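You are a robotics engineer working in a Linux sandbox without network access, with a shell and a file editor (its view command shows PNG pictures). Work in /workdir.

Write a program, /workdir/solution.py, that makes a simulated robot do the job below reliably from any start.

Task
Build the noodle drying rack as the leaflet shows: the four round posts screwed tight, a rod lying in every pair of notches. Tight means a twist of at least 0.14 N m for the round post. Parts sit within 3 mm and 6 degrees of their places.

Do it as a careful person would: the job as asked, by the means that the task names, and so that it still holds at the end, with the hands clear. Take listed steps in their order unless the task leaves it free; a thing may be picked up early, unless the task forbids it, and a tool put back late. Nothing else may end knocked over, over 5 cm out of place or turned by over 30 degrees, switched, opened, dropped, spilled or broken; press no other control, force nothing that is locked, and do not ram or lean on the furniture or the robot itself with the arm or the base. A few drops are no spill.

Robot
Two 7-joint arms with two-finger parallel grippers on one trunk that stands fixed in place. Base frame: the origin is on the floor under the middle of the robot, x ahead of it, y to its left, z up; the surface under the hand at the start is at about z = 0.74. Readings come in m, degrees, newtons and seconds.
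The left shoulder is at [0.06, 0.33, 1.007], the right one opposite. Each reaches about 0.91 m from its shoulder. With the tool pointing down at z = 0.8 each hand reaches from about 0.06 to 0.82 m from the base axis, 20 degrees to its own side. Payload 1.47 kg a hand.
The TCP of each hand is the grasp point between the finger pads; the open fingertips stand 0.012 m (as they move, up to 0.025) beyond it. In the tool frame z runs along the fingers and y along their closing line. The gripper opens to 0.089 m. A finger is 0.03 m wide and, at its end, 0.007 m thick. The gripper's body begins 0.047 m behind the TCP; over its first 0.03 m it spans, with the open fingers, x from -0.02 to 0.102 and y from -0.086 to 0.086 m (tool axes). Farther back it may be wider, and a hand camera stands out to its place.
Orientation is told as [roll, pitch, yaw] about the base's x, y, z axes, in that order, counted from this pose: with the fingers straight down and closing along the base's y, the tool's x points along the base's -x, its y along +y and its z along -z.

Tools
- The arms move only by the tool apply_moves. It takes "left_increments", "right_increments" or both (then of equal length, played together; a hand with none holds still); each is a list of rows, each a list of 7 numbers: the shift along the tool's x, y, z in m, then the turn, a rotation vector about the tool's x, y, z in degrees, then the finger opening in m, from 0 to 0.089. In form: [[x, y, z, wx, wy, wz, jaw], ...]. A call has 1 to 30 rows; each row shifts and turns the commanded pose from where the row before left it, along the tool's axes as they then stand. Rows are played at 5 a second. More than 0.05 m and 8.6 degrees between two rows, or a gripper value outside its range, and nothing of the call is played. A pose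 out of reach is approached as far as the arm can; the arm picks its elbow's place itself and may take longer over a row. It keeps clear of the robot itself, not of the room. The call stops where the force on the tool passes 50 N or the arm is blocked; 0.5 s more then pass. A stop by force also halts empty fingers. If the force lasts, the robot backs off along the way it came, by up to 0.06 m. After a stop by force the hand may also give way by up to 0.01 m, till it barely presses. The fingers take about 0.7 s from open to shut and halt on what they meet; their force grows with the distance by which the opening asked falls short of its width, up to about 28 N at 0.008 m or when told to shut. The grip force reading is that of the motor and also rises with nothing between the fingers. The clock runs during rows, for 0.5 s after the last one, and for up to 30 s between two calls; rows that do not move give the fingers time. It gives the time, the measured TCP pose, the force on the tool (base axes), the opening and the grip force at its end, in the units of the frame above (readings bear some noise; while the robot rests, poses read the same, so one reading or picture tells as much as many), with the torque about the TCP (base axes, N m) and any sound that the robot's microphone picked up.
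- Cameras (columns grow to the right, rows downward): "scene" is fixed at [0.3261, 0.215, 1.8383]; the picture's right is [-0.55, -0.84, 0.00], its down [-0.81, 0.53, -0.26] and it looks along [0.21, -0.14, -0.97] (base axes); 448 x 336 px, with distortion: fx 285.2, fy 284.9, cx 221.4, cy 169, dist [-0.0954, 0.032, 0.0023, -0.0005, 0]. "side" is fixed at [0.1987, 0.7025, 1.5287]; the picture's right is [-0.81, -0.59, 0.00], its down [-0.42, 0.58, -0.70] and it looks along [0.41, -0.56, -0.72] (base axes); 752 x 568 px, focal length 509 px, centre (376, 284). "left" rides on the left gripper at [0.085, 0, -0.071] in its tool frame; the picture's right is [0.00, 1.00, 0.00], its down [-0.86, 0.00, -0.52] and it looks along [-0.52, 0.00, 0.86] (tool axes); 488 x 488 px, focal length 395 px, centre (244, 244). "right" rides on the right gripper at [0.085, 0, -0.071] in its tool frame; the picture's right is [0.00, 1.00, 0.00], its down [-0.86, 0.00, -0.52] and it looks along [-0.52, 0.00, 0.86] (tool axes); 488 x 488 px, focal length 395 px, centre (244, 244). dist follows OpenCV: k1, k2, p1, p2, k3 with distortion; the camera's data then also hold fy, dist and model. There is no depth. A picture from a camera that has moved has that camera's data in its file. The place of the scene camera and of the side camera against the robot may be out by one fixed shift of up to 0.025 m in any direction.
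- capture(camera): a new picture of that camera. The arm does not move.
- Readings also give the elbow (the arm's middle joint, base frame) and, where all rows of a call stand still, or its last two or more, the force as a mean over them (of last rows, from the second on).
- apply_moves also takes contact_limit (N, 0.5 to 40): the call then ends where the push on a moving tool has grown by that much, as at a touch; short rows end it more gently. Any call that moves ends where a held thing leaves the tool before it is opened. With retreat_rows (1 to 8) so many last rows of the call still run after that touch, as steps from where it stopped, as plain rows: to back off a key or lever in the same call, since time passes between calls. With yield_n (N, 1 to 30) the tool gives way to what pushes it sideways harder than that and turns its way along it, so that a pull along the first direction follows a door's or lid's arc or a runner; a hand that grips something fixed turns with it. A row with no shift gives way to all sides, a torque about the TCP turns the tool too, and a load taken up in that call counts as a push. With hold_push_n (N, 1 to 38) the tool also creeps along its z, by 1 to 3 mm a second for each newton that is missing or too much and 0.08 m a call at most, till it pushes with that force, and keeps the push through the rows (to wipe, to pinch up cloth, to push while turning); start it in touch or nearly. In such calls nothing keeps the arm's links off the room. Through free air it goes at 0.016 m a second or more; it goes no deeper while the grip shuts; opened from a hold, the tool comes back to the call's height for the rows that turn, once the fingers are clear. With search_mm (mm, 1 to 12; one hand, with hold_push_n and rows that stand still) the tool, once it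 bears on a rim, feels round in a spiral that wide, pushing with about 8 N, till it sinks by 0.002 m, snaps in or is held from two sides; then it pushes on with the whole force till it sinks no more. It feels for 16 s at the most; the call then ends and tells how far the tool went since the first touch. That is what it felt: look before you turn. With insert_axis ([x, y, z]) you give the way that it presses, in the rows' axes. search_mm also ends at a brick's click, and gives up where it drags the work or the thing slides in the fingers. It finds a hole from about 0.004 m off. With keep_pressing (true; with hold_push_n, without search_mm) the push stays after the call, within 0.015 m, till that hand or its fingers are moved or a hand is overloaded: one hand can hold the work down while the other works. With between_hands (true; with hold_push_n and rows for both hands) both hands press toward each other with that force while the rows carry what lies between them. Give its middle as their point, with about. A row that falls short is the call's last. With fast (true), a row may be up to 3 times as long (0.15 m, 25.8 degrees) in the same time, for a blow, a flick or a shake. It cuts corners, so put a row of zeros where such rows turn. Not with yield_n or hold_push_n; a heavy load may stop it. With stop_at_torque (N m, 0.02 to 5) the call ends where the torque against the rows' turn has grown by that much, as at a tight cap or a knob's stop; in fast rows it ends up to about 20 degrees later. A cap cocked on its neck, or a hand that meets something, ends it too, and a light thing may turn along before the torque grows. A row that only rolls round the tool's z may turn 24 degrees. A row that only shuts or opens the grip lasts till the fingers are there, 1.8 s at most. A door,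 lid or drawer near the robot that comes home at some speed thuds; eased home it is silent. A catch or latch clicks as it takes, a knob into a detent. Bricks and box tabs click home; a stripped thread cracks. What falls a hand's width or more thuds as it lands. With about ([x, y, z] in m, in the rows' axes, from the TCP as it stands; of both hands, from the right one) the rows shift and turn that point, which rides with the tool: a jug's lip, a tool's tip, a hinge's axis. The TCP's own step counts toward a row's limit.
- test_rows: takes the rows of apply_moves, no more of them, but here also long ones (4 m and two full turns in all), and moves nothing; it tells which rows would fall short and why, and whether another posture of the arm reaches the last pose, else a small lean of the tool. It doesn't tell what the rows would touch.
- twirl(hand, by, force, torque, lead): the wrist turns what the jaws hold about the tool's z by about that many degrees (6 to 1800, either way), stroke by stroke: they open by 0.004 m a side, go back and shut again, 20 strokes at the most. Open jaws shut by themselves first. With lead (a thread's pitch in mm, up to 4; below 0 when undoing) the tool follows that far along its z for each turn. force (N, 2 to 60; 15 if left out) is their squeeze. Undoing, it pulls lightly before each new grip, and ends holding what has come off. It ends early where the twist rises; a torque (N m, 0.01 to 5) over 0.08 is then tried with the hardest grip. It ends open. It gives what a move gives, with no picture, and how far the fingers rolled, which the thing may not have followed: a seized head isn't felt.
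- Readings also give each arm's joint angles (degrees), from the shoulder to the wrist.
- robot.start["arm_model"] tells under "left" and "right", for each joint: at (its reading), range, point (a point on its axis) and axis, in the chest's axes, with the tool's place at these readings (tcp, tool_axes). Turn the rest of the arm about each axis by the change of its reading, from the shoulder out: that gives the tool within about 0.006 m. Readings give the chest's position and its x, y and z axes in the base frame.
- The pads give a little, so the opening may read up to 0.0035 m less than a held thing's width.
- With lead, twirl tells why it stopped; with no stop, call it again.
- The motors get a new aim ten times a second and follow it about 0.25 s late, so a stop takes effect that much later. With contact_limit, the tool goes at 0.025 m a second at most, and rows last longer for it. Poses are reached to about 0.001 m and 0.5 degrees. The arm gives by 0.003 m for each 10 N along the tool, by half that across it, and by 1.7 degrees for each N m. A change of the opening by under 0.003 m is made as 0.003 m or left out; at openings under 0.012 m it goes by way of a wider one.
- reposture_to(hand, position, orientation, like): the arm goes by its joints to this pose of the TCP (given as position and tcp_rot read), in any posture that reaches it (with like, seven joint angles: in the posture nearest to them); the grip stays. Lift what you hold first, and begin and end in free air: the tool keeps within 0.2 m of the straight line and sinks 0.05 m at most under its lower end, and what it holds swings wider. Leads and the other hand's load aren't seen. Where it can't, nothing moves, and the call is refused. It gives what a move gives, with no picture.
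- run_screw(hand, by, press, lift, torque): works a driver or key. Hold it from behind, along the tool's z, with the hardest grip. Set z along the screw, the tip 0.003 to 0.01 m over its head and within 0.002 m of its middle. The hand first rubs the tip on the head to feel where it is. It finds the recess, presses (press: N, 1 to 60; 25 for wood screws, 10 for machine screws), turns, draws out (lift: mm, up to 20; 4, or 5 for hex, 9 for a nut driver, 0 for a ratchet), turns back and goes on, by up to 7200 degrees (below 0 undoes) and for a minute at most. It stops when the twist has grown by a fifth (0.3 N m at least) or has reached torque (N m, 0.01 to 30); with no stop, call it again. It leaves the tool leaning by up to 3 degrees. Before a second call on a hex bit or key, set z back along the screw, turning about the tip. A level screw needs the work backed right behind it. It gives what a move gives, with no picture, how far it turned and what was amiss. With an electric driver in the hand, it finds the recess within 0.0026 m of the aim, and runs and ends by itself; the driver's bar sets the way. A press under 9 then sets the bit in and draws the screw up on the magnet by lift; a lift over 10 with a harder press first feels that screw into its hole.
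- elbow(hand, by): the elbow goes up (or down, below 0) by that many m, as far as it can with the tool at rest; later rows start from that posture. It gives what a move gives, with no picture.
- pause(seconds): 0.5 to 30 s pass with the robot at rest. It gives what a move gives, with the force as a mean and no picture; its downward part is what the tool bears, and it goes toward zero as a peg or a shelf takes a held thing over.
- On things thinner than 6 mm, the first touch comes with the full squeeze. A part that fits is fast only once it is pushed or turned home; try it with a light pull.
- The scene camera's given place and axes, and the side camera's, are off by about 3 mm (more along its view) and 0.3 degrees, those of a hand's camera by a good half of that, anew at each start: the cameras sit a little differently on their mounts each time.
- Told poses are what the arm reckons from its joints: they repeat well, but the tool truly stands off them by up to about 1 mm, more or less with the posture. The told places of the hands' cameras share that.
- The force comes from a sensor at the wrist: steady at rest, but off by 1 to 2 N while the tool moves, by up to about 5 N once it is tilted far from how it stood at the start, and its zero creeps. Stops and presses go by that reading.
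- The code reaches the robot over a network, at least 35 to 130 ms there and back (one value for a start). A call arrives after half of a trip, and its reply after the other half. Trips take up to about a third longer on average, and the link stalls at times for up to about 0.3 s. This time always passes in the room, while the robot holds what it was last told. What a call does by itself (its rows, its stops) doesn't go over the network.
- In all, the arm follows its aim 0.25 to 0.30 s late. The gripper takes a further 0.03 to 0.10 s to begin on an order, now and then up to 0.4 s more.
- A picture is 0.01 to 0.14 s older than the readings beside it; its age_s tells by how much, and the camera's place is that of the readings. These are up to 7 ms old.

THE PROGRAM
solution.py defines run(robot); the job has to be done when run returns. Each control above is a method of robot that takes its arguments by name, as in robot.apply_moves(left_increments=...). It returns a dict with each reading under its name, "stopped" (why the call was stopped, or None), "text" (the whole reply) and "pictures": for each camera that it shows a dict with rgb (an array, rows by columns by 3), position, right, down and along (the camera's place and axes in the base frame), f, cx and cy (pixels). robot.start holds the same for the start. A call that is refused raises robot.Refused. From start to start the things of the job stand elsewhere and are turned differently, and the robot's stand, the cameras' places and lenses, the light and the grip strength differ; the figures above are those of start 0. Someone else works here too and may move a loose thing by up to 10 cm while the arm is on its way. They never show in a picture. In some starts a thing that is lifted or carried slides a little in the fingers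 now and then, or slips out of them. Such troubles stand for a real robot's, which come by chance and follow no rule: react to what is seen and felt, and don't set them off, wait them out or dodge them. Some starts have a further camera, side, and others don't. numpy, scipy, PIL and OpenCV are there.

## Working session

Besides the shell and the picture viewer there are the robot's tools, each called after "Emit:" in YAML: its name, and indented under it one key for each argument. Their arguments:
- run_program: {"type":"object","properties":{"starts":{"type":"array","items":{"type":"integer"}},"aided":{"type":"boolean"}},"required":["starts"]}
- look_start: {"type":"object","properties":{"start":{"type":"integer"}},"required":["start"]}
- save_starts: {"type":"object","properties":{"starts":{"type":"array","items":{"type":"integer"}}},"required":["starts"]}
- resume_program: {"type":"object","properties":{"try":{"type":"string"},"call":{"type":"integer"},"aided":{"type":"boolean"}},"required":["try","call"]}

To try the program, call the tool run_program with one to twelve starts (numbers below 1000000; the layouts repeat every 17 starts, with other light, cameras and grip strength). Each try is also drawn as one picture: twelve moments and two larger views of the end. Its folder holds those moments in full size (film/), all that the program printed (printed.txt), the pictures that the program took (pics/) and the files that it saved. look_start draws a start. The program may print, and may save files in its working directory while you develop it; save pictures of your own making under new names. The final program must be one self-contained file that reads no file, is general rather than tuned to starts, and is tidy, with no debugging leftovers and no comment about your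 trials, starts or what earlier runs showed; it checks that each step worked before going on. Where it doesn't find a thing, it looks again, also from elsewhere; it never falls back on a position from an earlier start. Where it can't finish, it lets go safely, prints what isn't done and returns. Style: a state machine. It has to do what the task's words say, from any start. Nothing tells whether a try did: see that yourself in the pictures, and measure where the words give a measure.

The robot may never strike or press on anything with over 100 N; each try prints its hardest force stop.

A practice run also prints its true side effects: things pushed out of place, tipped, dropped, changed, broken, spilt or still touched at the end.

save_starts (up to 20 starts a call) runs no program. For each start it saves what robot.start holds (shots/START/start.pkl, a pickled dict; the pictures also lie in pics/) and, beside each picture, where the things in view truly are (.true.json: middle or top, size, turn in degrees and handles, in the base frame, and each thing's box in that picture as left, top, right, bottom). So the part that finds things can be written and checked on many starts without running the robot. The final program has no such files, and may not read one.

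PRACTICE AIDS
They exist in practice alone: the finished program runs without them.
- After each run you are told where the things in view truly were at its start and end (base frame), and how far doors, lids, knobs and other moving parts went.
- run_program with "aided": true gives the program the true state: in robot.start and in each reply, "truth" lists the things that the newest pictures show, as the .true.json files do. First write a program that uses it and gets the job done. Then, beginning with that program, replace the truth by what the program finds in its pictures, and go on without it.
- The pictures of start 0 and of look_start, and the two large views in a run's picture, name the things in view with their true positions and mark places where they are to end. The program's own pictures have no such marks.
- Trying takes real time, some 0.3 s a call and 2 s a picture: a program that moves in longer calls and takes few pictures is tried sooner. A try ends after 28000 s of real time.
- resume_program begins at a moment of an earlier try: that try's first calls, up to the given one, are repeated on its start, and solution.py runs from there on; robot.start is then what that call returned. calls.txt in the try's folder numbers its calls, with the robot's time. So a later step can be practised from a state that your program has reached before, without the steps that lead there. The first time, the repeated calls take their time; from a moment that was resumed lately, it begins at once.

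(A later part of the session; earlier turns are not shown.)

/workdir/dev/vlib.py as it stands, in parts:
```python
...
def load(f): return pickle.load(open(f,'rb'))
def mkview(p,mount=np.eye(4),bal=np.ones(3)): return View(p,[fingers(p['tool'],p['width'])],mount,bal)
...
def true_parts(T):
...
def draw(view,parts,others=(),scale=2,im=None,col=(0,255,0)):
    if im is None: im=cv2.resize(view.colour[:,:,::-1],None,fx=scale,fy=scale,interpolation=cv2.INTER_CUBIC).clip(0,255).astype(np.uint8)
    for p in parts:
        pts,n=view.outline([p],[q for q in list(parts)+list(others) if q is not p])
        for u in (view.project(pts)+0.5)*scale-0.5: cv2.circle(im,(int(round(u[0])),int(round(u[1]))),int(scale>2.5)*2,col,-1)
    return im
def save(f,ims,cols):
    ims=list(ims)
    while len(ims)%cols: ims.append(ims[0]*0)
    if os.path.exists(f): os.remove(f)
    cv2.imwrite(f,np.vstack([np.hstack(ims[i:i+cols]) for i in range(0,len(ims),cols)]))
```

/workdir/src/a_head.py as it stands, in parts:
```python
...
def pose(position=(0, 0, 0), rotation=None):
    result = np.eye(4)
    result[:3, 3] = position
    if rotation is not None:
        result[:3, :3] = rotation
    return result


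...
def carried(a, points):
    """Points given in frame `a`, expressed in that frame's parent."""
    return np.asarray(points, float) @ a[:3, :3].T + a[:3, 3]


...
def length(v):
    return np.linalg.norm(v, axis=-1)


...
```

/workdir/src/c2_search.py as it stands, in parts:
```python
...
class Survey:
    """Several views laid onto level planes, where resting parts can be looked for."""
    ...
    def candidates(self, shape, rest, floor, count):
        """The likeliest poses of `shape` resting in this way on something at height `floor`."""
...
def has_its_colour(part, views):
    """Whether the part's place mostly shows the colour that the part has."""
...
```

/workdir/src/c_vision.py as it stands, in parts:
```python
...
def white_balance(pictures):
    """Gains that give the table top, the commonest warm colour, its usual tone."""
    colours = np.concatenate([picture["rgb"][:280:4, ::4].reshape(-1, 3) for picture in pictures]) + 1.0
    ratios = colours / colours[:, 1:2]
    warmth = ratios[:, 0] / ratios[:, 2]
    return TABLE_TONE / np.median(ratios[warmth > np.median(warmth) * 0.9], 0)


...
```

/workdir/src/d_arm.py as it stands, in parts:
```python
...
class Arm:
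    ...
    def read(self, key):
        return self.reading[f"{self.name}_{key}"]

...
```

```bash
cd /workdir; cat src/d_arm.py src/e_scene.py
```

```text
# ---------------------------------------------------------------- the arms

SHOULDERS = {"left": np.array([0.06, 0.33, 1.007]), "right": np.array([0.06, -0.33, 1.007])}
CAMERA = np.array([0.085, 0.0, -0.071])
JAW_OPEN = 0.089
MAX_ROWS = 30
MAX_STRETCH = 0.638
MAX_WRIST_TURN = 125.0


class Halted(Exception):
    """A move that should have gone through free air did not get there."""


class Arm:
    """One arm with its camera: moves along straight lines and keeps its latest readings."""

    def __init__(self, robot, name):
        self.robot, self.name = robot, name
        self.reading = robot.start
        self.jaw = min(self.read("width"), JAW_OPEN)
        self.side = 1 if name == "left" else -1
        self.shoulder = SHOULDERS[name]
        self.mount, self.balance = np.eye(4), np.ones(3)
        self.load = None        # the part in the fingers, with its pose in the tool frame

    def read(self, key):
        return self.reading[f"{self.name}_{key}"]

    @property
    def pose(self):
        attitude = Rotation.from_euler("xyz", self.read("tcp_rot"), degrees=True).as_matrix()
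        return pose(self.read("position"), attitude @ FINGERS_DOWN)

    def bearing(self, point):
        return heading(np.asarray(point) - self.shoulder)

    def stretch(self, tool):
        """Distance from the shoulder to the wrist when the tool stands at `tool`."""
        along = tool[..., :3, 2]
        reach = tool[..., :3, 3] - 0.247 * along - self.shoulder
        ahead = np.sum(reach * along, -1)
        return np.hypot(ahead, length(reach - ahead[..., None] * along) - 0.076)

    def wrist_turn(self, tool):
        """Roughly how far the last joint is from the middle of its range."""
        return wrapped(yaw_of(tool) - self.bearing(tool[..., :3, 3] - 0.247 * tool[..., :3, 2]) - 180.0)

    def effort(self, tool):
        """How awkward a tool pose is; infinite where the arm cannot take it."""
        stretch, wrist, lean = self.stretch(tool), np.abs(self.wrist_turn(tool)), length(lean_of(tool))
        cost = (np.maximum(stretch - 0.59, 0.0) / 0.03) ** 2 + (wrist / 90.0) ** 2 + (lean / 22.0) ** 2 + lean / 40.0
        return np.where((stretch < MAX_STRETCH) & (wrist < MAX_WRIST_TURN) & (lean < 62.0), cost, np.inf)

    def within_reach(self, tool):
        """The pose, drawn toward the shoulder as far as it takes to reach it."""
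        for _ in range(60):
            if self.stretch(tool) < MAX_STRETCH:
                break
            tool = shifted(tool, -0.004 * toward(self.bearing(tool[:3, 3])))
        return tool

    def overhead(self, camera):
        """The tool pose that puts the camera at this point, looking nearly straight down."""
        outward = self.bearing(camera) / 2
        rotation = hand_rotation(180.0 + outward, 28.0 * toward(outward))
        return self.within_reach(pose(camera - rotation @ CAMERA, rotation))

    def path(self, goals, step, sweep):
        """Poses from here through `goals`; the hand turns the way its last joint allows."""
        poses, start = [], self.pose
        wound = self.side * self.read("joint angles")[6]
        wound += wrapped(self.wrist_turn(start) - wound)
        for goal in goals:
            yaw, lean, shift = yaw_of(start), lean_of(start), goal[:3, 3] - start[:3, 3]
            spin, swing = wrapped(yaw_of(goal) - yaw), lean_of(goal) - lean
            if abs(spin) > 10.0 or length(shift) > 0.1:
                spin += 360.0 * round((self.wrist_turn(goal) - wound - spin) / 360.0)
            count = int(np.ceil(max(length(shift) / step, (abs(spin) + length(swing)) / sweep, 1.0)))
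            poses += [pose(start[:3, 3] + share * shift, hand_rotation(yaw + share * spin, lean + share * swing))
                      for share in np.arange(1, count + 1) / count]
            start, wound = goal, wound + spin + wrapped(self.wrist_turn(goal) - wound - spin)
        return poses

    def rows(self, poses, jaws=None):
        """Increments from here through `poses`, rounded as the robot rounds them so that no error builds up."""
        rows, start = [], self.pose
        for goal, jaw in zip(poses, jaws or itertools.repeat(self.jaw)):
            change = inverse(start) @ goal
            shift, spin = np.round(change[:3, 3], 4), np.round(rotation_vector(change[:3, :3]), 1)
            rows.append([*shift.tolist(), *spin.tolist(), round(float(jaw), 4)])
            start = start @ pose(shift, turn(spin))
        return rows

    def can_follow(self, goals):
        rows = self.rows(self.path(goals, 0.5, 60.0))
        reply = self.robot.test_rows(**{f"{self.name}_increments": rows[:MAX_ROWS]})
        return f"{self.name} hand would fall short" not in reply

    def play(self, poses, jaws=None, **options):
        """Goes through `poses`, a row each; returns why it was stopped, or None."""
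        rows = self.rows(poses, jaws)
        size = int(np.ceil(len(rows) / np.ceil(len(rows) / MAX_ROWS)))
        for first in range(0, len(rows), size):
            self.reading = self.robot.apply_moves(**{f"{self.name}_increments": rows[first:first + size]}, **options)
            if self.reading["stopped"]:
                break
        return self.reading["stopped"]

    def follow(self, poses):
        """Goes through `poses` in free air."""
        stopped = self.play(poses)
        if not stopped and length(self.pose[:3, 3] - poses[-1][:3, 3]) > 0.004:
            stopped = self.play(self.path(poses[-1:], 0.015, 5.0))
        if stopped or length(self.pose[:3, 3] - poses[-1][:3, 3]) > 0.008:
            raise Halted(stopped or "the arm fell short")

    def move(self, *goals, step=0.02):
        self.follow(self.path(goals, step, 7.5))

    def rise(self, by):
        self.follow([self.within_reach(tool) for tool in self.path([shifted(self.pose, by * Z)], 0.012, 7.5)])

    def feel_toward(self, goal, force):
        """Goes slowly to `goal` or to the first touch; tells whether it touched."""
        return bool(self.play(self.path([goal], 0.004, 2.0), contact_limit=force))

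    def settle(self, goal, point):
        """Works off the small error that a move leaves, for a point given in the tool frame."""
        for _ in range(4):
            here = self.pose
            miss = carried(goal, point) - carried(here, point)
            twist = rotation_vector(goal[:3, :3] @ here[:3, :3].T)
            if length(miss[:2]) < 0.0003 and length(twist) < 0.4:
                break
            self.follow([shifted(turned(here, carried(here, point), twist, 0.7 * (length(twist) >= 0.4)), 0.7 * miss)])

    def set_jaw(self, opening):
        self.jaw = opening
        self.play([self.pose])

    def snapshot(self):
        """A picture, and the things at the hand that stand in its way."""
        in_hand = [fingers(self.pose, self.read("width"))]
        if self.load:
            in_hand.append(Part(self.load.shape, self.pose @ self.load.pose))
        return self.robot.capture(camera=self.name)["pictures"][self.name], in_hand

    def view(self, snapshot=None):
        return View(*(snapshot or self.snapshot()), self.mount, self.balance)


# ---------------------------------------------------------------- what is where

STOCK = {RAIL: 4, ROD: 8, SQUARE_POST: 4, ROUND_POST: 4}
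GOOD_FIT = 0.5
THREAD = 0.0042         # a round post slides onto its stud up to this far above its seat


class Slot:
    """A place on the rack; `entry` is how far above it a part first meets what holds it."""

    def __init__(self, step, shape, place, entry, supports=()):
        self.step, self.shape, self.place, self.entry, self.supports = step, shape, place, entry, supports
        self.part, self.tight, self.attempts = None, False, 0

    @property
    def done(self):
        return self.part is not None and (self.tight or self.shape is not ROUND_POST)

    def __str__(self):
        return f"step {self.step}, {self.shape.name} at {np.round(self.place[:3, 3], 3).tolist()} on the base"


def rack_slots():
    """The places of all parts, by the steps of the leaflet (step 1 is the base itself)."""
    slots, holders = [], [[]] * 4
    for step, shape, level in ((2, SQUARE_POST, 0.0), (5, ROUND_POST, POST + RAIL_BODY)):
        into, onto = (TENON, STUD) if shape is SQUARE_POST else (STUD - RAIL_BODY, PIN)
        posts = [Slot(step, shape, pose((x, y, level)), into, below) for (x, y), below in zip(HOLES, holders)]
        rails = [Slot(step + 1, RAIL, pose((pair[0].place[0, 3], 0.0, level + POST), turn(Z, 90) @ LYING), onto, pair)
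                 for pair in (posts[:2], posts[2:])]
        rods = [Slot(step + 2, ROD, pose((0.0, y, level + POST + RAIL_BODY + ROD_RADIUS), LYING), 0.009, rails)
                for y in NOTCHES]
        slots, holders = slots + posts + rails + rods, [[post] for post in posts]
    return slots


class Ground:
    """Heights of the table, the trays and other things, taken from their colours."""

    def __init__(self, survey, base, parts):
        colour = survey.colours((TABLE + TRAY) / 2)
        wooden = np.logical_or(*material(colour))
        edge = int(np.median(np.argmax(cv2.erode(wooden.astype(np.uint8), np.ones((9, 1))), 0))) - 4
        self.edge = survey.grid[max(edge, 0), 0, 0]
        on_base = outside_base(base.pose, np.dstack([survey.grid, colour[..., 0]])) < 0.006
        other = (~wooden & ~on_base & (survey.grid[..., 0] > self.edge + 0.008)).astype(np.uint8)
        other = cv2.morphologyEx(cv2.morphologyEx(other, cv2.MORPH_OPEN, np.ones((3, 3))), cv2.MORPH_CLOSE, np.ones((13, 13)))
        count, labels = cv2.connectedComponents(other)
        laden = {labels[self.cells(part.middle)] for part in parts}
        self.heights = np.full(labels.shape, TABLE, np.float32)
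        for label in range(1, count):
            patch = (labels == label).astype(np.uint8)
            corners = cv2.minAreaRect(cv2.findNonZero(patch))
            if label in laden and max(corners[1]) * CELL < 0.4:
                cv2.fillConvexPoly(self.heights, np.rint(cv2.boxPoints(corners)).astype(np.int32), TRAY)
            elif patch.sum() * CELL ** 2 > 0.002:
                depth = cv2.distanceTransform(patch, cv2.DIST_L2, 3) * CELL
                self.heights[patch > 0] = TABLE + np.minimum(0.02 + 1.5 * depth[patch > 0], 0.2)
        self.room = cv2.distanceTransform((self.heights < TABLE + 0.001).astype(np.uint8), cv2.DIST_L2, 3) * CELL

    @staticmethod
    def cells(points):
        index = np.rint((np.asarray(points)[..., :2] - Survey.grid[0, 0]) / CELL).astype(int)
        return tuple(np.moveaxis(np.clip(index, 0, np.array(Survey.grid.shape[:2]) - 1), -1, 0))


def outside_base(base, points):
    """How far points lie outside the outline of the base at pose `base`."""
    return np.max(np.abs(carried(inverse(base), points)[..., :2]) - BASE_HALF, -1)


class Scene:
    """The base, the parts on it and the loose ones, kept up to date from pictures."""

    def __init__(self):
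        self.base, self.ground = None, None
        self.slots, self.loose = rack_slots(), []
        self.holders = np.zeros((0, 4))      # cups, pegs and cradles on the trays, as balls

    def rack(self):
        return [self.base] + [slot.part for slot in self.slots if slot.part]

    def others(self, *parts):
        return [part for part in self.rack() + self.loose if part not in parts]

    def missing(self, shape):
        return STOCK[shape] - sum(part.shape is shape for part in self.others())

    def height(self, points):
        on_base = outside_base(self.base.pose, points) < 0.003
        return np.maximum(self.ground.heights[Ground.cells(points)], BASE_TOP * on_base)

    def obstacles(self, *but):
        return np.vstack([self.holders] + [part.balls() for part in self.others(self.base, *but)])

    def clearance(self, tool, opening, obstacles, load=None):
        """The smallest gap between the hand, with what it holds, and everything else."""
        boxes = hand_boxes(opening)
        corners = carried(tool, [corner for box in boxes for corner in itertools.product(*box)])
        obstacles = obstacles[length(obstacles[:, :3] - tool[:3, 3]) < 0.35]
        local = carried(inverse(tool), obstacles[:, :3])[:, None]
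        gaps = length(np.maximum(np.maximum(boxes[..., 0] - local, local - boxes[..., 1]), 0.0)) - obstacles[:, 3:]
        gap = min(gaps.min(initial=1.0), np.min(corners[:, 2] - self.height(corners)))
        return min(gap, self.part_clearance(Part(load.shape, tool @ load.pose), obstacles)) if load else gap

    def part_clearance(self, part, obstacles):
        balls = part.balls()[::2]
        gaps = length(balls[:, None, :3] - obstacles[:, :3]) - balls[:, 3:] - obstacles[:, 3]
        return min(gaps.min(initial=1.0), np.min(balls[:, 2] - balls[:, 3] - self.height(balls[:, :3])))

    def target(self, slot):
        """Where the slot's part belongs, going by the parts that carry it."""
        place = self.base.pose @ slot.place
        supports = [support.part for support in slot.supports if support.part]
        if not supports:
            return place
        if slot.shape is ROD:
            points = [min(carried(rail.pose, [(RAIL_BODY, 0, notch) for notch in NOTCHES]),
                          key=lambda point: length(point - place[:3, 3])) for rail in supports]
        else:
            points = [carried(post.pose, (0, 0, POST + 0.02)) for post in supports]
        shift = (np.mean(points, 0) - place[:3, 3]) * (1, 1, 0)
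        if slot.shape is ROD:
            shift -= place[:3, 2] * (shift @ place[:3, 2])
        if len(points) == 2:
            place = turned(place, place[:3, 3], Z, wrapped(heading(points[1] - points[0]) - heading(place[:3, 2]), 180))
        return shifted(place, shift)

    def misplacement(self, slot, part):
        """The part's offset from the slot, along the base's axes, and its tilt."""
        place = self.base.pose @ slot.place
        offset = self.base.pose[:3, :3].T @ (part.middle - Part(slot.shape, place).middle)
        tilt = abs(wrapped(angle_between(part.pose[:3, 2], place[:3, 2]), 180))
        return offset, max(tilt, angle_between(part.pose[:3, 0], Z)) if slot.shape is RAIL else tilt

    def refit(self, part, views, shift, tilt, lift=None, spin=None):
        """Measures a part anew; it is updated only if its outline is found."""
        spread = [shift, shift, lift or shift, tilt, tilt, spin or tilt]
        found = fit([part], views, self.others(part), pose(part.middle), spread)
        if found.score > GOOD_FIT:
            part.pose = found.motion @ part.pose
        return found

    def refit_rack(self, views, focus, shift, spin, within=np.inf):
        """Measures anew where the base stands, with everything on it."""
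        spread = [shift, shift, 0.0005, 0.0, 0.0, spin]
        found = fit(self.rack(), views, self.loose, pose(focus), spread, within)
        if found.score > GOOD_FIT - 0.1:
            lifted = found.motion @ self.base.pose
            for part in self.rack():
                part.pose = found.motion @ part.pose
            return lifted
        return None

    def find_base(self, survey):
        """Looks for the base all over the table; what stands on it goes along."""
        best = Fit(None, GOOD_FIT - 0.15, 0, None)
        for guess in survey.candidates(BASE, RESTS[BASE][0], TABLE, 6):
            found = fit([guess], survey.views, [], guess.pose, [0.004, 0.004, 0.0, 0.0, 0.0, 1.5])
            if found.score > best.score:
                best = found._replace(motion=found.motion @ guess.pose)
        if best.motion is None:
            return False
        self.base = self.base or Part(BASE, best.motion)
        flip = pose(rotation=turn(Z, 180 * (best.motion[:3, 0] @ self.base.pose[:3, 0] < 0)))
        motion = best.motion @ flip @ inverse(self.base.pose)
        for part in self.rack():
            part.pose = motion @ part.pose
        return True

    def find_loose(self, survey, shape, floors, rests):
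        """Adds the best matches for the missing parts of one shape."""
        scored = []
        for floor, rest in itertools.product(floors, rests):
            for guess in survey.candidates(shape, rest, floor, 10 + 3 * STOCK[shape]):
                if all(overlap(guess, other) < 0.008 for other in self.others()):
                    found = self.refit(guess, survey.views, 0.003, 1.0, spin=2.0)
                    if GOOD_FIT - 0.25 < found.score < GOOD_FIT + 0.15:
                        found = self.refit(guess, survey.views, 0.004, 5.0, lift=0.006, spin=3.0)
                    if found.score > GOOD_FIT and found.seen > 40 and has_its_colour(guess, survey.views):
                        scored.append((found.score, guess))
        for _, part in sorted(scored, key=lambda entry: -entry[0]):
            if self.missing(shape) > 0 and all(overlap(part, other) < 0.005 for other in self.others()):
                self.loose.append(part)

    def take_stock(self, survey):
        """Keeps the loose parts that are still in place and looks for the others, in likely places first."""
        for part in list(self.loose):
            found = self.refit(part, survey.views, 0.002, 1.5)
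            if found.score <= GOOD_FIT or not has_its_colour(part, survey.views):
                self.loose.remove(part)
        on_rack = sorted({round(slot.part.balls()[:, 2].max() + 0.004, 2) for slot in self.slots
                          if slot.part and slot.shape in (RAIL, ROD)})
        for floors, count in (([TRAY - 0.002], 1), ([TRAY - 0.003, BASE_TOP] + on_rack, None)):
            for shape in STOCK:
                if self.missing(shape) > 0:
                    self.find_loose(survey, shape, floors, RESTS[shape][:count])

    def note_holders(self):
        """Remembers the cups, pegs and cradles that the parts rest in at the start."""
        for part in self.loose:
            if part.shape in (SQUARE_POST, ROUND_POST) and part.pose[2, 2] > 0.98:
                radius = 0.013 if part.shape is SQUARE_POST else 0.005
                self.holders = np.vstack([self.holders, [*part.pose[:2, 3], TRAY + 0.004, radius]])
            elif part.shape is ROD and part.pose[2, 3] > TRAY + 0.011:
                cradles = carried(part.pose, [(0, 0, -0.11), (0, 0, 0.11)]) - 0.008 * Z
                self.holders = np.vstack([self.holders, np.column_stack([cradles, (0.011, 0.011)])])
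```

```bash
cd /workdir; cat dev/vlib.py dev/t6.py dev/show.py; cat solution.py | tail -150; nproc; free -g
```

```text
import pickle,sys,os,time,glob
for _f in ('a_head','b_parts','c_vision','c2_search','d_arm','e_scene','f_plan','g_states'):
    if os.path.exists(f'/workdir/src/{_f}.py'): exec(compile(open(f'/workdir/src/{_f}.py').read(),_f,'exec'))
np.set_printoptions(precision=4,suppress=True,linewidth=170)
def load(f): return pickle.load(open(f,'rb'))
def mkview(p,mount=np.eye(4),bal=np.ones(3)): return View(p,[fingers(p['tool'],p['width'])],mount,bal)
def lying(yaw,roll=0): return turn(Z,yaw)@LYING@turn(Z,roll)
def true_parts(T):
    P=[]
    for t in T:
        c=np.array(t['centre'])
        if 'base' in t['name']: P.append(Part(BASE,pose([c[0],c[1],BASE_TOP],turn(Z,t['yaw']))))
        elif 'square' in t['name']:
            P.append(Part(SQUARE_POST,pose([c[0],c[1],TRAY+TENON],turn(Z,t['yaw'])))); P.append(Part(ROUND_POST,pose([c[0]-0.053,c[1],TRAY])))
        elif 'rail' in t['name']:
            R=lying(t['yaw']+90,0 if c[2]>0.755 else 90); P.append(Part(RAIL,pose(c-0.0125*R[:,0],R)))
        elif 'rod' in t['name']: P.append(Part(ROD,pose(c,lying(t['yaw']))))
    return P
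def draw(view,parts,others=(),scale=2,im=None,col=(0,255,0)):
    if im is None: im=cv2.resize(view.colour[:,:,::-1],None,fx=scale,fy=scale,interpolation=cv2.INTER_CUBIC).clip(0,255).astype(np.uint8)
    for p in parts:
        pts,n=view.outline([p],[q for q in list(parts)+list(others) if q is not p])
        for u in (view.project(pts)+0.5)*scale-0.5: cv2.circle(im,(int(round(u[0])),int(round(u[1]))),int(scale>2.5)*2,col,-1)
    return im
def save(f,ims,cols):
    ims=list(ims)
    while len(ims)%cols: ims.append(ims[0]*0)
    if os.path.exists(f): os.remove(f)
    cv2.imwrite(f,np.vstack([np.hstack(ims[i:i+cols]) for i in range(0,len(ims),cols)]))
exec(open('/workdir/dev/vlib.py').read())
M=load('dev/mounts.pkl'); ims=[]; SC={}
for s in [int(a) for a in sys.argv[1:]]:
    D=load(f'runs/015_start{s}/data.pkl'); P0=true_parts(D['truth']); t=time.time()
    sv=[p for p in D['views'] if p['tag']=='survey']; B={a:white_balance([p for p in sv if p['arm']==a]) for a in('left','right')}
    sc=Scene(); ok=sc.find_base(Survey([mkview(p,np.eye(4),B[p['arm']]) for p in sv]))
    S=Survey([mkview(p,M[s,p['arm']],B[p['arm']]) for p in sv]); sc.take_stock(S); sc.ground=Ground(S,sc.base,sc.loose); sc.note_holders()
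    out=f'{s} {time.time()-t:.1f}s edge {sc.ground.edge:.3f} miss {[sc.missing(k) for k in STOCK]} '
    for p in sc.others():
        f=fit([p],S.views,sc.others(p),pose(p.middle),[.001]*3+[.5]*3)
        out+=f"{p.shape.name[:3]}:{min(length(p.middle-o.middle) for o in P0 if o.shape is p.shape)*1000:.0f}/{f.score*100:.0f} "
    print(out)
    im=S.colours(0.744).astype(np.uint8); h=sc.ground.heights; im[...,0]=np.where(h>0.75,255,im[...,0]); im[...,1]=np.where(abs(h-TRAY)<1e-3,im[...,1]//2,im[...,1])
    ims.append(cv2.resize(im[::-1,::-1,::-1],None,fx=0.6,fy=0.6)); 
    for p in sc.others(): p.shape=p.shape.name
    SC[s]=(sc.base.pose,[(p.shape,p.pose) for p in sc.loose],sc.holders,sc.ground.__dict__)
save('v/a.png',ims,3); pickle.dump(SC,open('dev/scenes.pkl','wb'))
import sys,pickle,cv2,numpy as np,os
out,f,cols,scale=sys.argv[1],sys.argv[2],int(sys.argv[3]),float(sys.argv[4])
V=pickle.load(open(f,'rb'))['views']; idx=[int(i) for i in sys.argv[5:]] or range(len(V))
ims=[]
for i in idx:
    im=cv2.resize(np.ascontiguousarray(V[i]['rgb'][:,:,::-1]),None,fx=scale,fy=scale,interpolation=cv2.INTER_CUBIC if scale>1 else cv2.INTER_AREA)
    cv2.putText(im,f"{i} {V[i].get('tag','')}",(3,14),0,0.5,(0,255,255),1); ims.append(im)
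while len(ims)%cols: ims.append(ims[0]*0)
if os.path.exists(out): os.remove(out)
cv2.imwrite(out,np.vstack([np.hstack(ims[i:i+cols]) for i in range(0,len(ims),cols)]))
def toward(angle):
    return np.array([np.cos(np.radians(angle)), np.sin(np.radians(angle)), 0.0])


def angle_between(a, b):
    return np.degrees(np.arccos(np.clip(unit(a) @ unit(b), -1.0, 1.0)))


def hand_rotation(yaw, lean=(0.0, 0.0)):
    """Tool axes for fingers turned by `yaw` and leaning by the horizontal vector `lean`."""
    return turn([lean[1], -lean[0], 0.0]) @ turn(Z, yaw) @ FINGERS_DOWN


def yaw_and_lean(rotation):
    fingers = rotation[:, 2]
    lean = unit(fingers[:2]) * angle_between(fingers, -Z)
    upright = turn([-lean[1], lean[0], 0.0]) @ rotation @ FINGERS_DOWN
    return heading(upright[:, 0]), lean


# ---------------------------------------------------------------- arms

SHOULDERS = {"left": np.array([0.06, 0.33, 1.007]), "right": np.array([0.06, -0.33, 1.007])}
JAW_OPEN = 0.089
MAX_ROWS = 30


class Halted(Exception):
    """A move that should have gone through free air was stopped."""


class Arm:
    """One arm: moves in straight lines and keeps its latest readings."""

    def __init__(self, robot, name):
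        self.robot, self.name = robot, name
        self.reading = robot.start
        self.jaw = min(self.read("width"), JAW_OPEN)
        self.side = 1 if name == "left" else -1
        self.shoulder = SHOULDERS[name]

    def read(self, key):
        return self.reading[f"{self.name}_{key}"]

    @property
    def pose(self):
        attitude = Rotation.from_euler("xyz", self.read("tcp_rot"), degrees=True).as_matrix()
        return pose(self.read("position"), attitude @ FINGERS_DOWN)

    def bearing(self, point):
        return heading(np.asarray(point) - self.shoulder)

    def stretch(self, tool):
        """Distance from the shoulder to the wrist when the tool stands at `tool`."""
        fingers = tool[:3, 2]
        reach = tool[:3, 3] - 0.247 * fingers - self.shoulder
        along = reach @ fingers
        return np.hypot(along, length(reach - along * fingers) - 0.076)

    def wrist_turn(self, tool):
        """How far the last joint is from the middle of its range, roughly."""
        yaw, _ = yaw_and_lean(tool[:3, :3])
        return wrapped(yaw - self.bearing(tool[:3, 3] - 0.247 * tool[:3, 2]) - 180.0)

    def path(self, start, goals, step, sweep):
        """Poses from `start` through `goals`; the hand turns the way its last joint allows."""
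        poses = []
        wound = self.side * self.read("joint angles")[6]
        wound += wrapped(self.wrist_turn(start) - wound)
        for goal in goals:
            (yaw0, lean0), (yaw1, lean1) = yaw_and_lean(start[:3, :3]), yaw_and_lean(goal[:3, :3])
            spin = wrapped(yaw1 - yaw0)
            if abs(wound - self.wrist_turn(goal)) > 20.0:
                spin += 360.0 * round((self.wrist_turn(goal) - wound - spin) / 360.0)
            shift = goal[:3, 3] - start[:3, 3]
            count = int(np.ceil(max(length(shift) / step, (abs(spin) + length(lean1 - lean0)) / sweep, 1.0)))
            for part in np.arange(1, count + 1) / count:
                poses.append(pose(start[:3, 3] + part * shift,
                                  hand_rotation(yaw0 + part * spin, lean0 + part * (lean1 - lean0))))
            start, wound = goal, self.wrist_turn(goal)
        return poses

    def rows(self, start, poses, jaws=None):
        """Increments through `poses`, rounded as the robot rounds them so that no error builds up."""
        rows = []
        for goal, jaw in zip(poses, jaws or itertools.repeat(self.jaw)):
            change = inverse(start) @ goal
            shift, spin = np.round(change[:3, 3], 4), np.round(rotation_vector(change[:3, :3]), 1)
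            rows.append([*shift.tolist(), *spin.tolist(), round(float(jaw), 4)])
            start = start @ pose(shift, turn(spin))
        return rows

    def play(self, rows, **options):
        """Plays rows; returns why they were stopped, or None."""
        size = int(np.ceil(len(rows) / np.ceil(len(rows) / MAX_ROWS)))
        for first in range(0, len(rows), size):
            self.reading = self.robot.apply_moves(**{f"{self.name}_increments": rows[first:first + size]}, **options)
            if self.reading["stopped"]:
                break
        return self.reading["stopped"]

    def try_move(self, *goals, step=0.035, sweep=7.5, **options):
        start = self.pose
        return self.play(self.rows(start, self.path(start, goals, step, sweep)), **options)

    def move(self, *goals, **options):
        stopped = self.try_move(*goals, **options)
        if stopped:
            raise Halted(stopped)

    def set_jaw(self, opening):
        self.jaw = opening
        self.play(self.rows(np.eye(4), [np.eye(4)]))

    def picture(self):
        return self.robot.capture(camera=self.name)["pictures"][self.name]

import pickle
CAM=np.array([0.085,0,-0.071])
def run(robot):
    arms={n:Arm(robot,n) for n in('left','right')}
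    out=[]; T=robot.start['truth']
    def view(a,cam,yaw,lean):
        R=hand_rotation(yaw,lean); return pose(np.array(cam)-R@CAM,R)
    def snap(a,tag):
        p=dict(a.picture()); p['tool']=a.pose; p['arm']=a.name; p['tag']=tag; p['width']=a.read('width'); p['q']=a.read('joint angles'); out.append(p)
    def park(a): 
        g=view(a,[0.42,0.50*a.side,1.2],180+20*a.side,(15,0)); a.move(shifted(a.pose,[0,0,max(0,1.08-a.pose[2,3])]),g)
    for a in arms.values(): park(a)
    for a in arms.values():
        for x,y in ((0.50,0.46),(0.71,0.46),(0.71,0.26),(0.50,0.26),(0.50,0.06),(0.71,0.06)):
            c=[x,y*a.side,1.19]; b=a.bearing(c)*0.5
            a.move(view(a,c,180+b,28*toward(b)[:2])); snap(a,'survey')
        b=[t for t in T if 'base' in t['name']][0]['centre']
        c=np.array([b[0],b[1],0.96]); d=c-a.shoulder; d[2]=0; c-=unit(d)*max(0,length(d)-0.64)
        for w in (-120,0,120):
            az=a.bearing(c); a.move(pose(c,hand_rotation(180+az+w))); snap(a,'spin')
        if a.name=='left':
            r=[t for t in T if 'rod' in t['name']][0]
            a.move(pose(c+[0,0,0.05],hand_rotation(180)),pose(r['centre']+0.15*Z,hand_rotation(180))); snap(a,'rod')
        else:
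            r=min([t for t in T if 'rail' in t['name']],key=lambda t:t['centre'][1])
            a.move(pose(c+[0,0,0.05],hand_rotation(180)),pose(r['centre']+0.2*Z,hand_rotation(180)),pose(r['centre']+0.12*Z,hand_rotation(180+wrapped(r['yaw']+90,180)))); snap(a,'rail')
            r=max([t for t in T if 'square' in t['name']],key=lambda t:t['centre'][1])
            a.move(shifted(a.pose,0.08*Z),pose(r['centre']+0.12*Z,hand_rotation(180,(15,0)))); snap(a,'post')
            for j in (0.04,0.0):
                a.set_jaw(j); snap(a,'jaw')
            a.jaw=0.089
        park(a)
    pickle.dump(dict(views=out,truth=T,end=arms['right'].reading['truth']),open('data.pkl','wb'))
2
               total        used        free      shared  buff/cache   available
Mem:               3           0           3           0           0           3
Swap:              0           0           0
```

View /workdir/start0/pics/000_side.png

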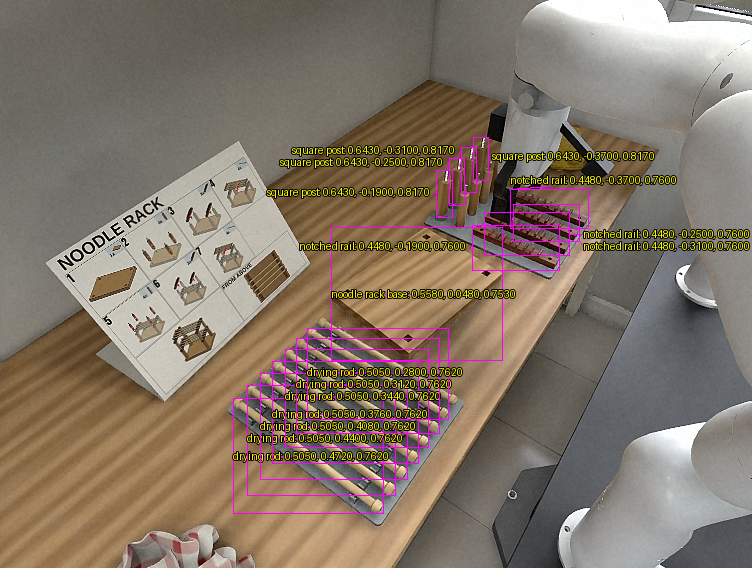

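```bash
cd /workdir; python3 dev/show.py v/b.png runs/015_start1/data.pkl 4 0.8 0 1 2 3 4 5 10 11 12 13 14 15; python3 -c "
import pickle
D=pickle.load(open('runs/015_start1/data.pkl','rb'))
for t in D['truth']: print(t)
print([(i,p['tag'],p['arm']) for i,p in enumerate(D['views'])])
"
```

```text
{'name': 'noodle rack base', 'centre': [0.656, -0.035, 0.753], 'size': [0.3, 0.22, 0.026], 'yaw': 164.0, 'tilt': 0, 'foot_top_z': [0.74, 0.766]}
{'name': 'square post', 'centre': [0.793, -0.29, 0.817], 'size': [0.022, 0.022, 0.137], 'yaw': -90.0, 'tilt': 0, 'foot_top_z': [0.748, 0.885]}
{'name': 'square post', 'centre': [0.793, -0.35, 0.817], 'size': [0.022, 0.022, 0.137], 'yaw': -90.0, 'tilt': 0, 'foot_top_z': [0.748, 0.885]}
{'name': 'square post', 'centre': [0.793, -0.41, 0.817], 'size': [0.022, 0.022, 0.137], 'yaw': -90.0, 'tilt': 0, 'foot_top_z': [0.748, 0.885]}
{'name': 'square post', 'centre': [0.793, -0.47, 0.817], 'size': [0.022, 0.022, 0.137], 'yaw': -90.0, 'tilt': 0, 'foot_top_z': [0.748, 0.885]}
{'name': 'notched rail', 'centre': [0.598, -0.29, 0.76], 'size': [0.022, 0.204, 0.025], 'yaw': -90.0, 'tilt': 0, 'foot_top_z': [0.748, 0.773]}
{'name': 'notched rail', 'centre': [0.584, -0.374, 0.76], 'size': [0.022, 0.204, 0.025], 'yaw': 79.0, 'tilt': 0, 'foot_top_z': [0.748, 0.773]}
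{'name': 'notched rail', 'centre': [0.563, -0.541, 0.751], 'size': [0.022, 0.204, 0.025], 'yaw': 85.0, 'tilt': 90, 'foot_top_z': [0.74, 0.762]}
{'name': 'notched rail', 'centre': [0.598, -0.47, 0.76], 'size': [0.022, 0.204, 0.025], 'yaw': -90.0, 'tilt': 0, 'foot_top_z': [0.748, 0.773]}
{'name': 'drying rod', 'centre': [0.663, 0.375, 0.762], 'size': [0.31, 0.017, 0.017], 'yaw': 0.0, 'tilt': 0, 'foot_top_z': [0.753, 0.77]}
{'name': 'drying rod', 'centre': [0.663, 0.343, 0.762], 'size': [0.31, 0.017, 0.017], 'yaw': 0.0, 'tilt': 0, 'foot_top_z': [0.753, 0.77]}
{'name': 'drying rod', 'centre': [0.663, 0.311, 0.762], 'size': [0.31, 0.017, 0.017], 'yaw': 0.0, 'tilt': 0, 'foot_top_z': [0.753, 0.77]}
{'name': 'drying rod', 'centre': [0.663, 0.279, 0.762], 'size': [0.31, 0.017, 0.017], 'yaw': 0.0, 'tilt': 0, 'foot_top_z': [0.753, 0.77]}
{'name': 'drying rod', 'centre': [0.663, 0.247, 0.762], 'size': [0.31, 0.017, 0.017], 'yaw': 0.0, 'tilt': 0, 'foot_top_z': [0.753, 0.77]}
{'name': 'drying rod', 'centre': [0.663, 0.215, 0.762], 'size': [0.31, 0.017, 0.017], 'yaw': 0.0, 'tilt': 0, 'foot_top_z': [0.753, 0.77]}
{'name': 'drying rod', 'centre': [0.663, 0.183, 0.762], 'size': [0.31, 0.017, 0.017], 'yaw': 0.0, 'tilt': 0, 'foot_top_z': [0.753, 0.77]}
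[(0, 'survey', 'left'), (1, 'survey', 'left'), (2, 'survey', 'left'), (3, 'survey', 'left'), (4, 'survey', 'left'), (5, 'survey', 'left'), (6, 'spin', 'left'), (7, 'spin', 'left'), (8, 'spin', 'left'), (9, 'rod', 'left'), (10, 'survey', 'right'), (11, 'survey', 'right'), (12, 'survey', 'right'), (13, 'survey', 'right'), (14, 'survey', 'right'), (15, 'survey', 'right'), (16, 'spin', 'right'), (17, 'spin', 'right'), (18, 'spin', 'right'), (19, 'rail', 'right'), (20, 'post', 'right'), (21, 'jaw', 'right'), (22, 'jaw', 'right')]
```

View /workdir/v/b.png

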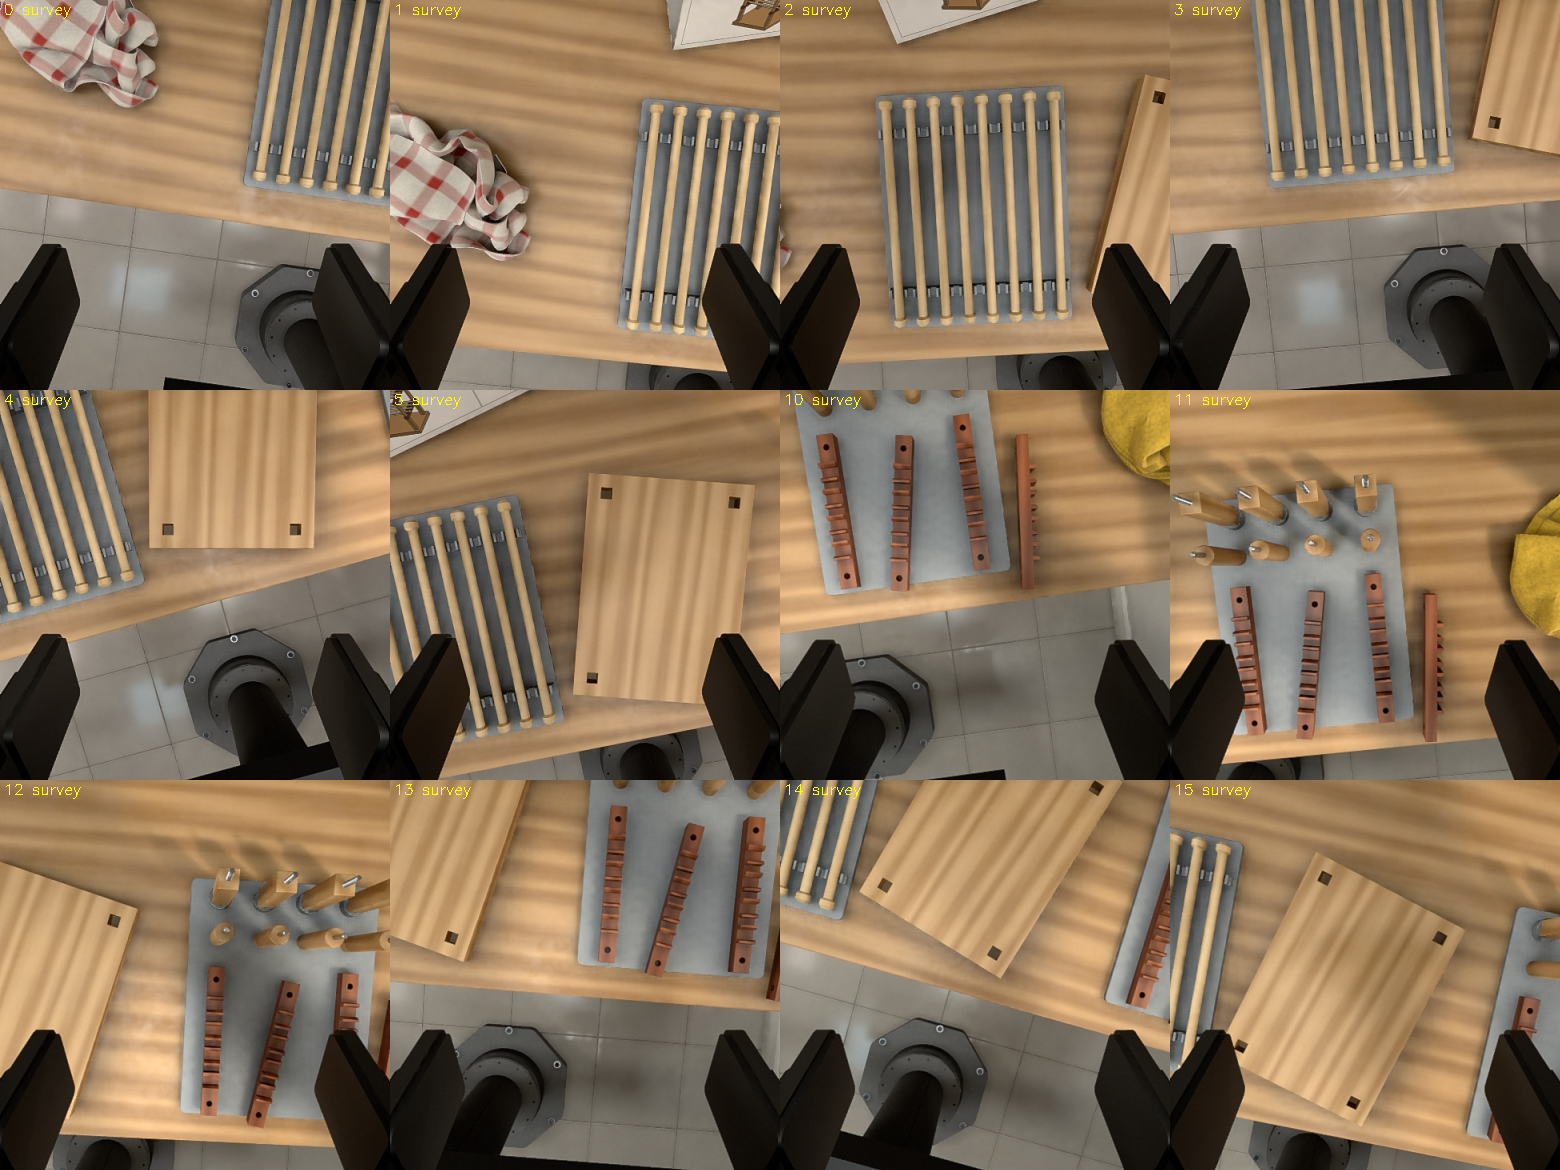

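```bash
cd /workdir; cat > dev/t7.py <<'E'
exec(open('/workdir/dev/vlib.py').read())
M=load('dev/mounts.pkl'); ims=[]
for s in [int(a) for a in sys.argv[1:]]:
    D=load(f'runs/015_start{s}/data.pkl'); P0=true_parts(D['truth']); t=time.time()
    sv=[p for p in D['views'] if p['tag']=='survey']; B={a:white_balance([p for p in sv if p['arm']==a]) for a in('left','right')}
    S=Survey([mkview(p,M[s,p['arm']],B[p['arm']]) for p in sv])
    for shape in (SQUARE_POST,ROUND_POST,ROD):
        C=S.candidates(shape,RESTS[shape][0],TRAY-0.002,22)
        print(s,shape.name,len(C),[ '%.0f'%(min(length(p.middle-o.middle) for o in P0 if o.shape is shape)*1000) for p in C])
        for o in P0:
            if o.shape is shape:
                f=fit([o],S.views,[q for q in P0 if q is not o],pose(o.middle),[.002]*3+[1]*3); g=fit([o],S.views,[],pose(o.middle),[.002]*3+[1]*3)
                print('   true',round(f.score,2),f.seen,round(g.score,2),g.seen,(carried(f.motion,o.middle)-o.middle)*1000,has_its_colour(o,S.views))
    ims+= [draw(S.views[i],P0[1:],scale=2) for i in (7,8)]
save('v/a.png',ims,2)
E
python3 dev/t7.py 1 4
```

```text
1 square post 22 ['885', '586', '561', '564', '655', '612', '643', '592', '641', '646', '155', '500', '616', '501', '620', '668', '553', '637', '912', '645', '551', '634']
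   true 0.69 304 0.69 304 [ 1.4073 -0.4214  0.4995] True
   true 0.67 260 0.67 260 [ 1.2703 -0.2945  0.6968] True
   true 0.69 265 0.69 265 [ 1.0778 -0.2684  1.0818] True
   true 0.74 169 0.72 177 [ 0.9367 -0.1611  0.7777] True
1 round post 22 ['2', '882', '3', '916', '527', '841', '2', '852', '38', '846', '144', '898', '56', '525', '98', '82', '37', '3', '138', '461', '158', '882']
   true 0.81 192 0.81 192 [ 1.3904 -0.4344  0.2328] True
   true 0.81 206 0.81 206 [ 1.2553 -0.3651  0.0379] True
   true 0.79 182 0.79 182 [ 1.1412 -0.4084  0.1475] True
   true 0.82 98 0.78 103 [ 1.1324 -0.2966  0.3331] True
1 rod 22 ['7', '7', '7', '32', '7', '7', '7', '7', '9', '9', '9', '9', '37', '49', '38', '57', '65', '57', '22', '37', '22', '37']
   true 0.81 698 0.81 698 [3.5539 0.6443 0.5226] True
   true 0.84 697 0.84 697 [3.5521 0.623  0.605 ] True
   true 0.82 809 0.82 809 [3.479  0.6126 0.793 ] True
   true 0.81 824 0.81 824 [3.6717 0.5974 0.6419] True
   true 0.82 887 0.82 887 [3.8627 0.5755 0.6633] True
   true 0.78 961 0.78 961 [3.7884 0.46   0.6687] True
   true 0.74 949 0.74 949 [ 4.1341  0.4179 -0.0478] True
4 square post 22 ['512', '520', '544', '529', '563', '533', '539', '568', '554', '518', '511', '547', '514', '497', '583', '500', '586', '521', '534', '574', '642', '598']
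   true 0.64 716 0.64 716 [0.3608 0.4643 1.1686] True
   true 0.62 604 0.61 626 [0.6971 0.6794 1.0883] True
   true 0.62 390 0.62 392 [-0.0674  0.5269  1.534 ] True
   true 0.63 530 0.63 530 [0.2081 0.6802 0.9039] True
4 round post 22 ['2', '2', '792', '3', '2', '457', '507', '483', '22', '493', '790', '667', '496', '781', '555', '685', '16', '68', '473', '482', '475', '491']
   true 0.8 481 0.8 481 [0.4118 0.3685 0.9666] True
   true 0.78 386 0.78 389 [0.7619 0.4099 0.7999] True
   true 0.72 278 0.72 278 [0.5374 0.5122 0.3439] True
   true 0.8 328 0.8 328 [0.2114 0.4079 0.7796] True
4 rod 22 ['6', '32', '6', '5', '12', '6', '11', '14', '12', '7', '13', '13', '14', '34', '46', '47', '63', '47', '49', '43', '43', '51']
   true 0.68 421 0.68 421 [-2.6035  0.6266  2.764 ] True
   true 0.66 571 0.66 571 [4.8359 0.5491 1.3568] True
   true 0.65 551 0.65 551 [4.6949 0.5031 1.6143] True
   true 0.63 607 0.63 607 [-3.189   0.8671  1.062 ] True
   true 0.69 706 0.69 706 [-2.4219  0.9249  0.9924] True
   true 0.64 705 0.64 705 [-2.5602  0.8536  0.9619] True
   true 0.65 743 0.65 743 [-2.7597  0.9505  1.3263] True
```

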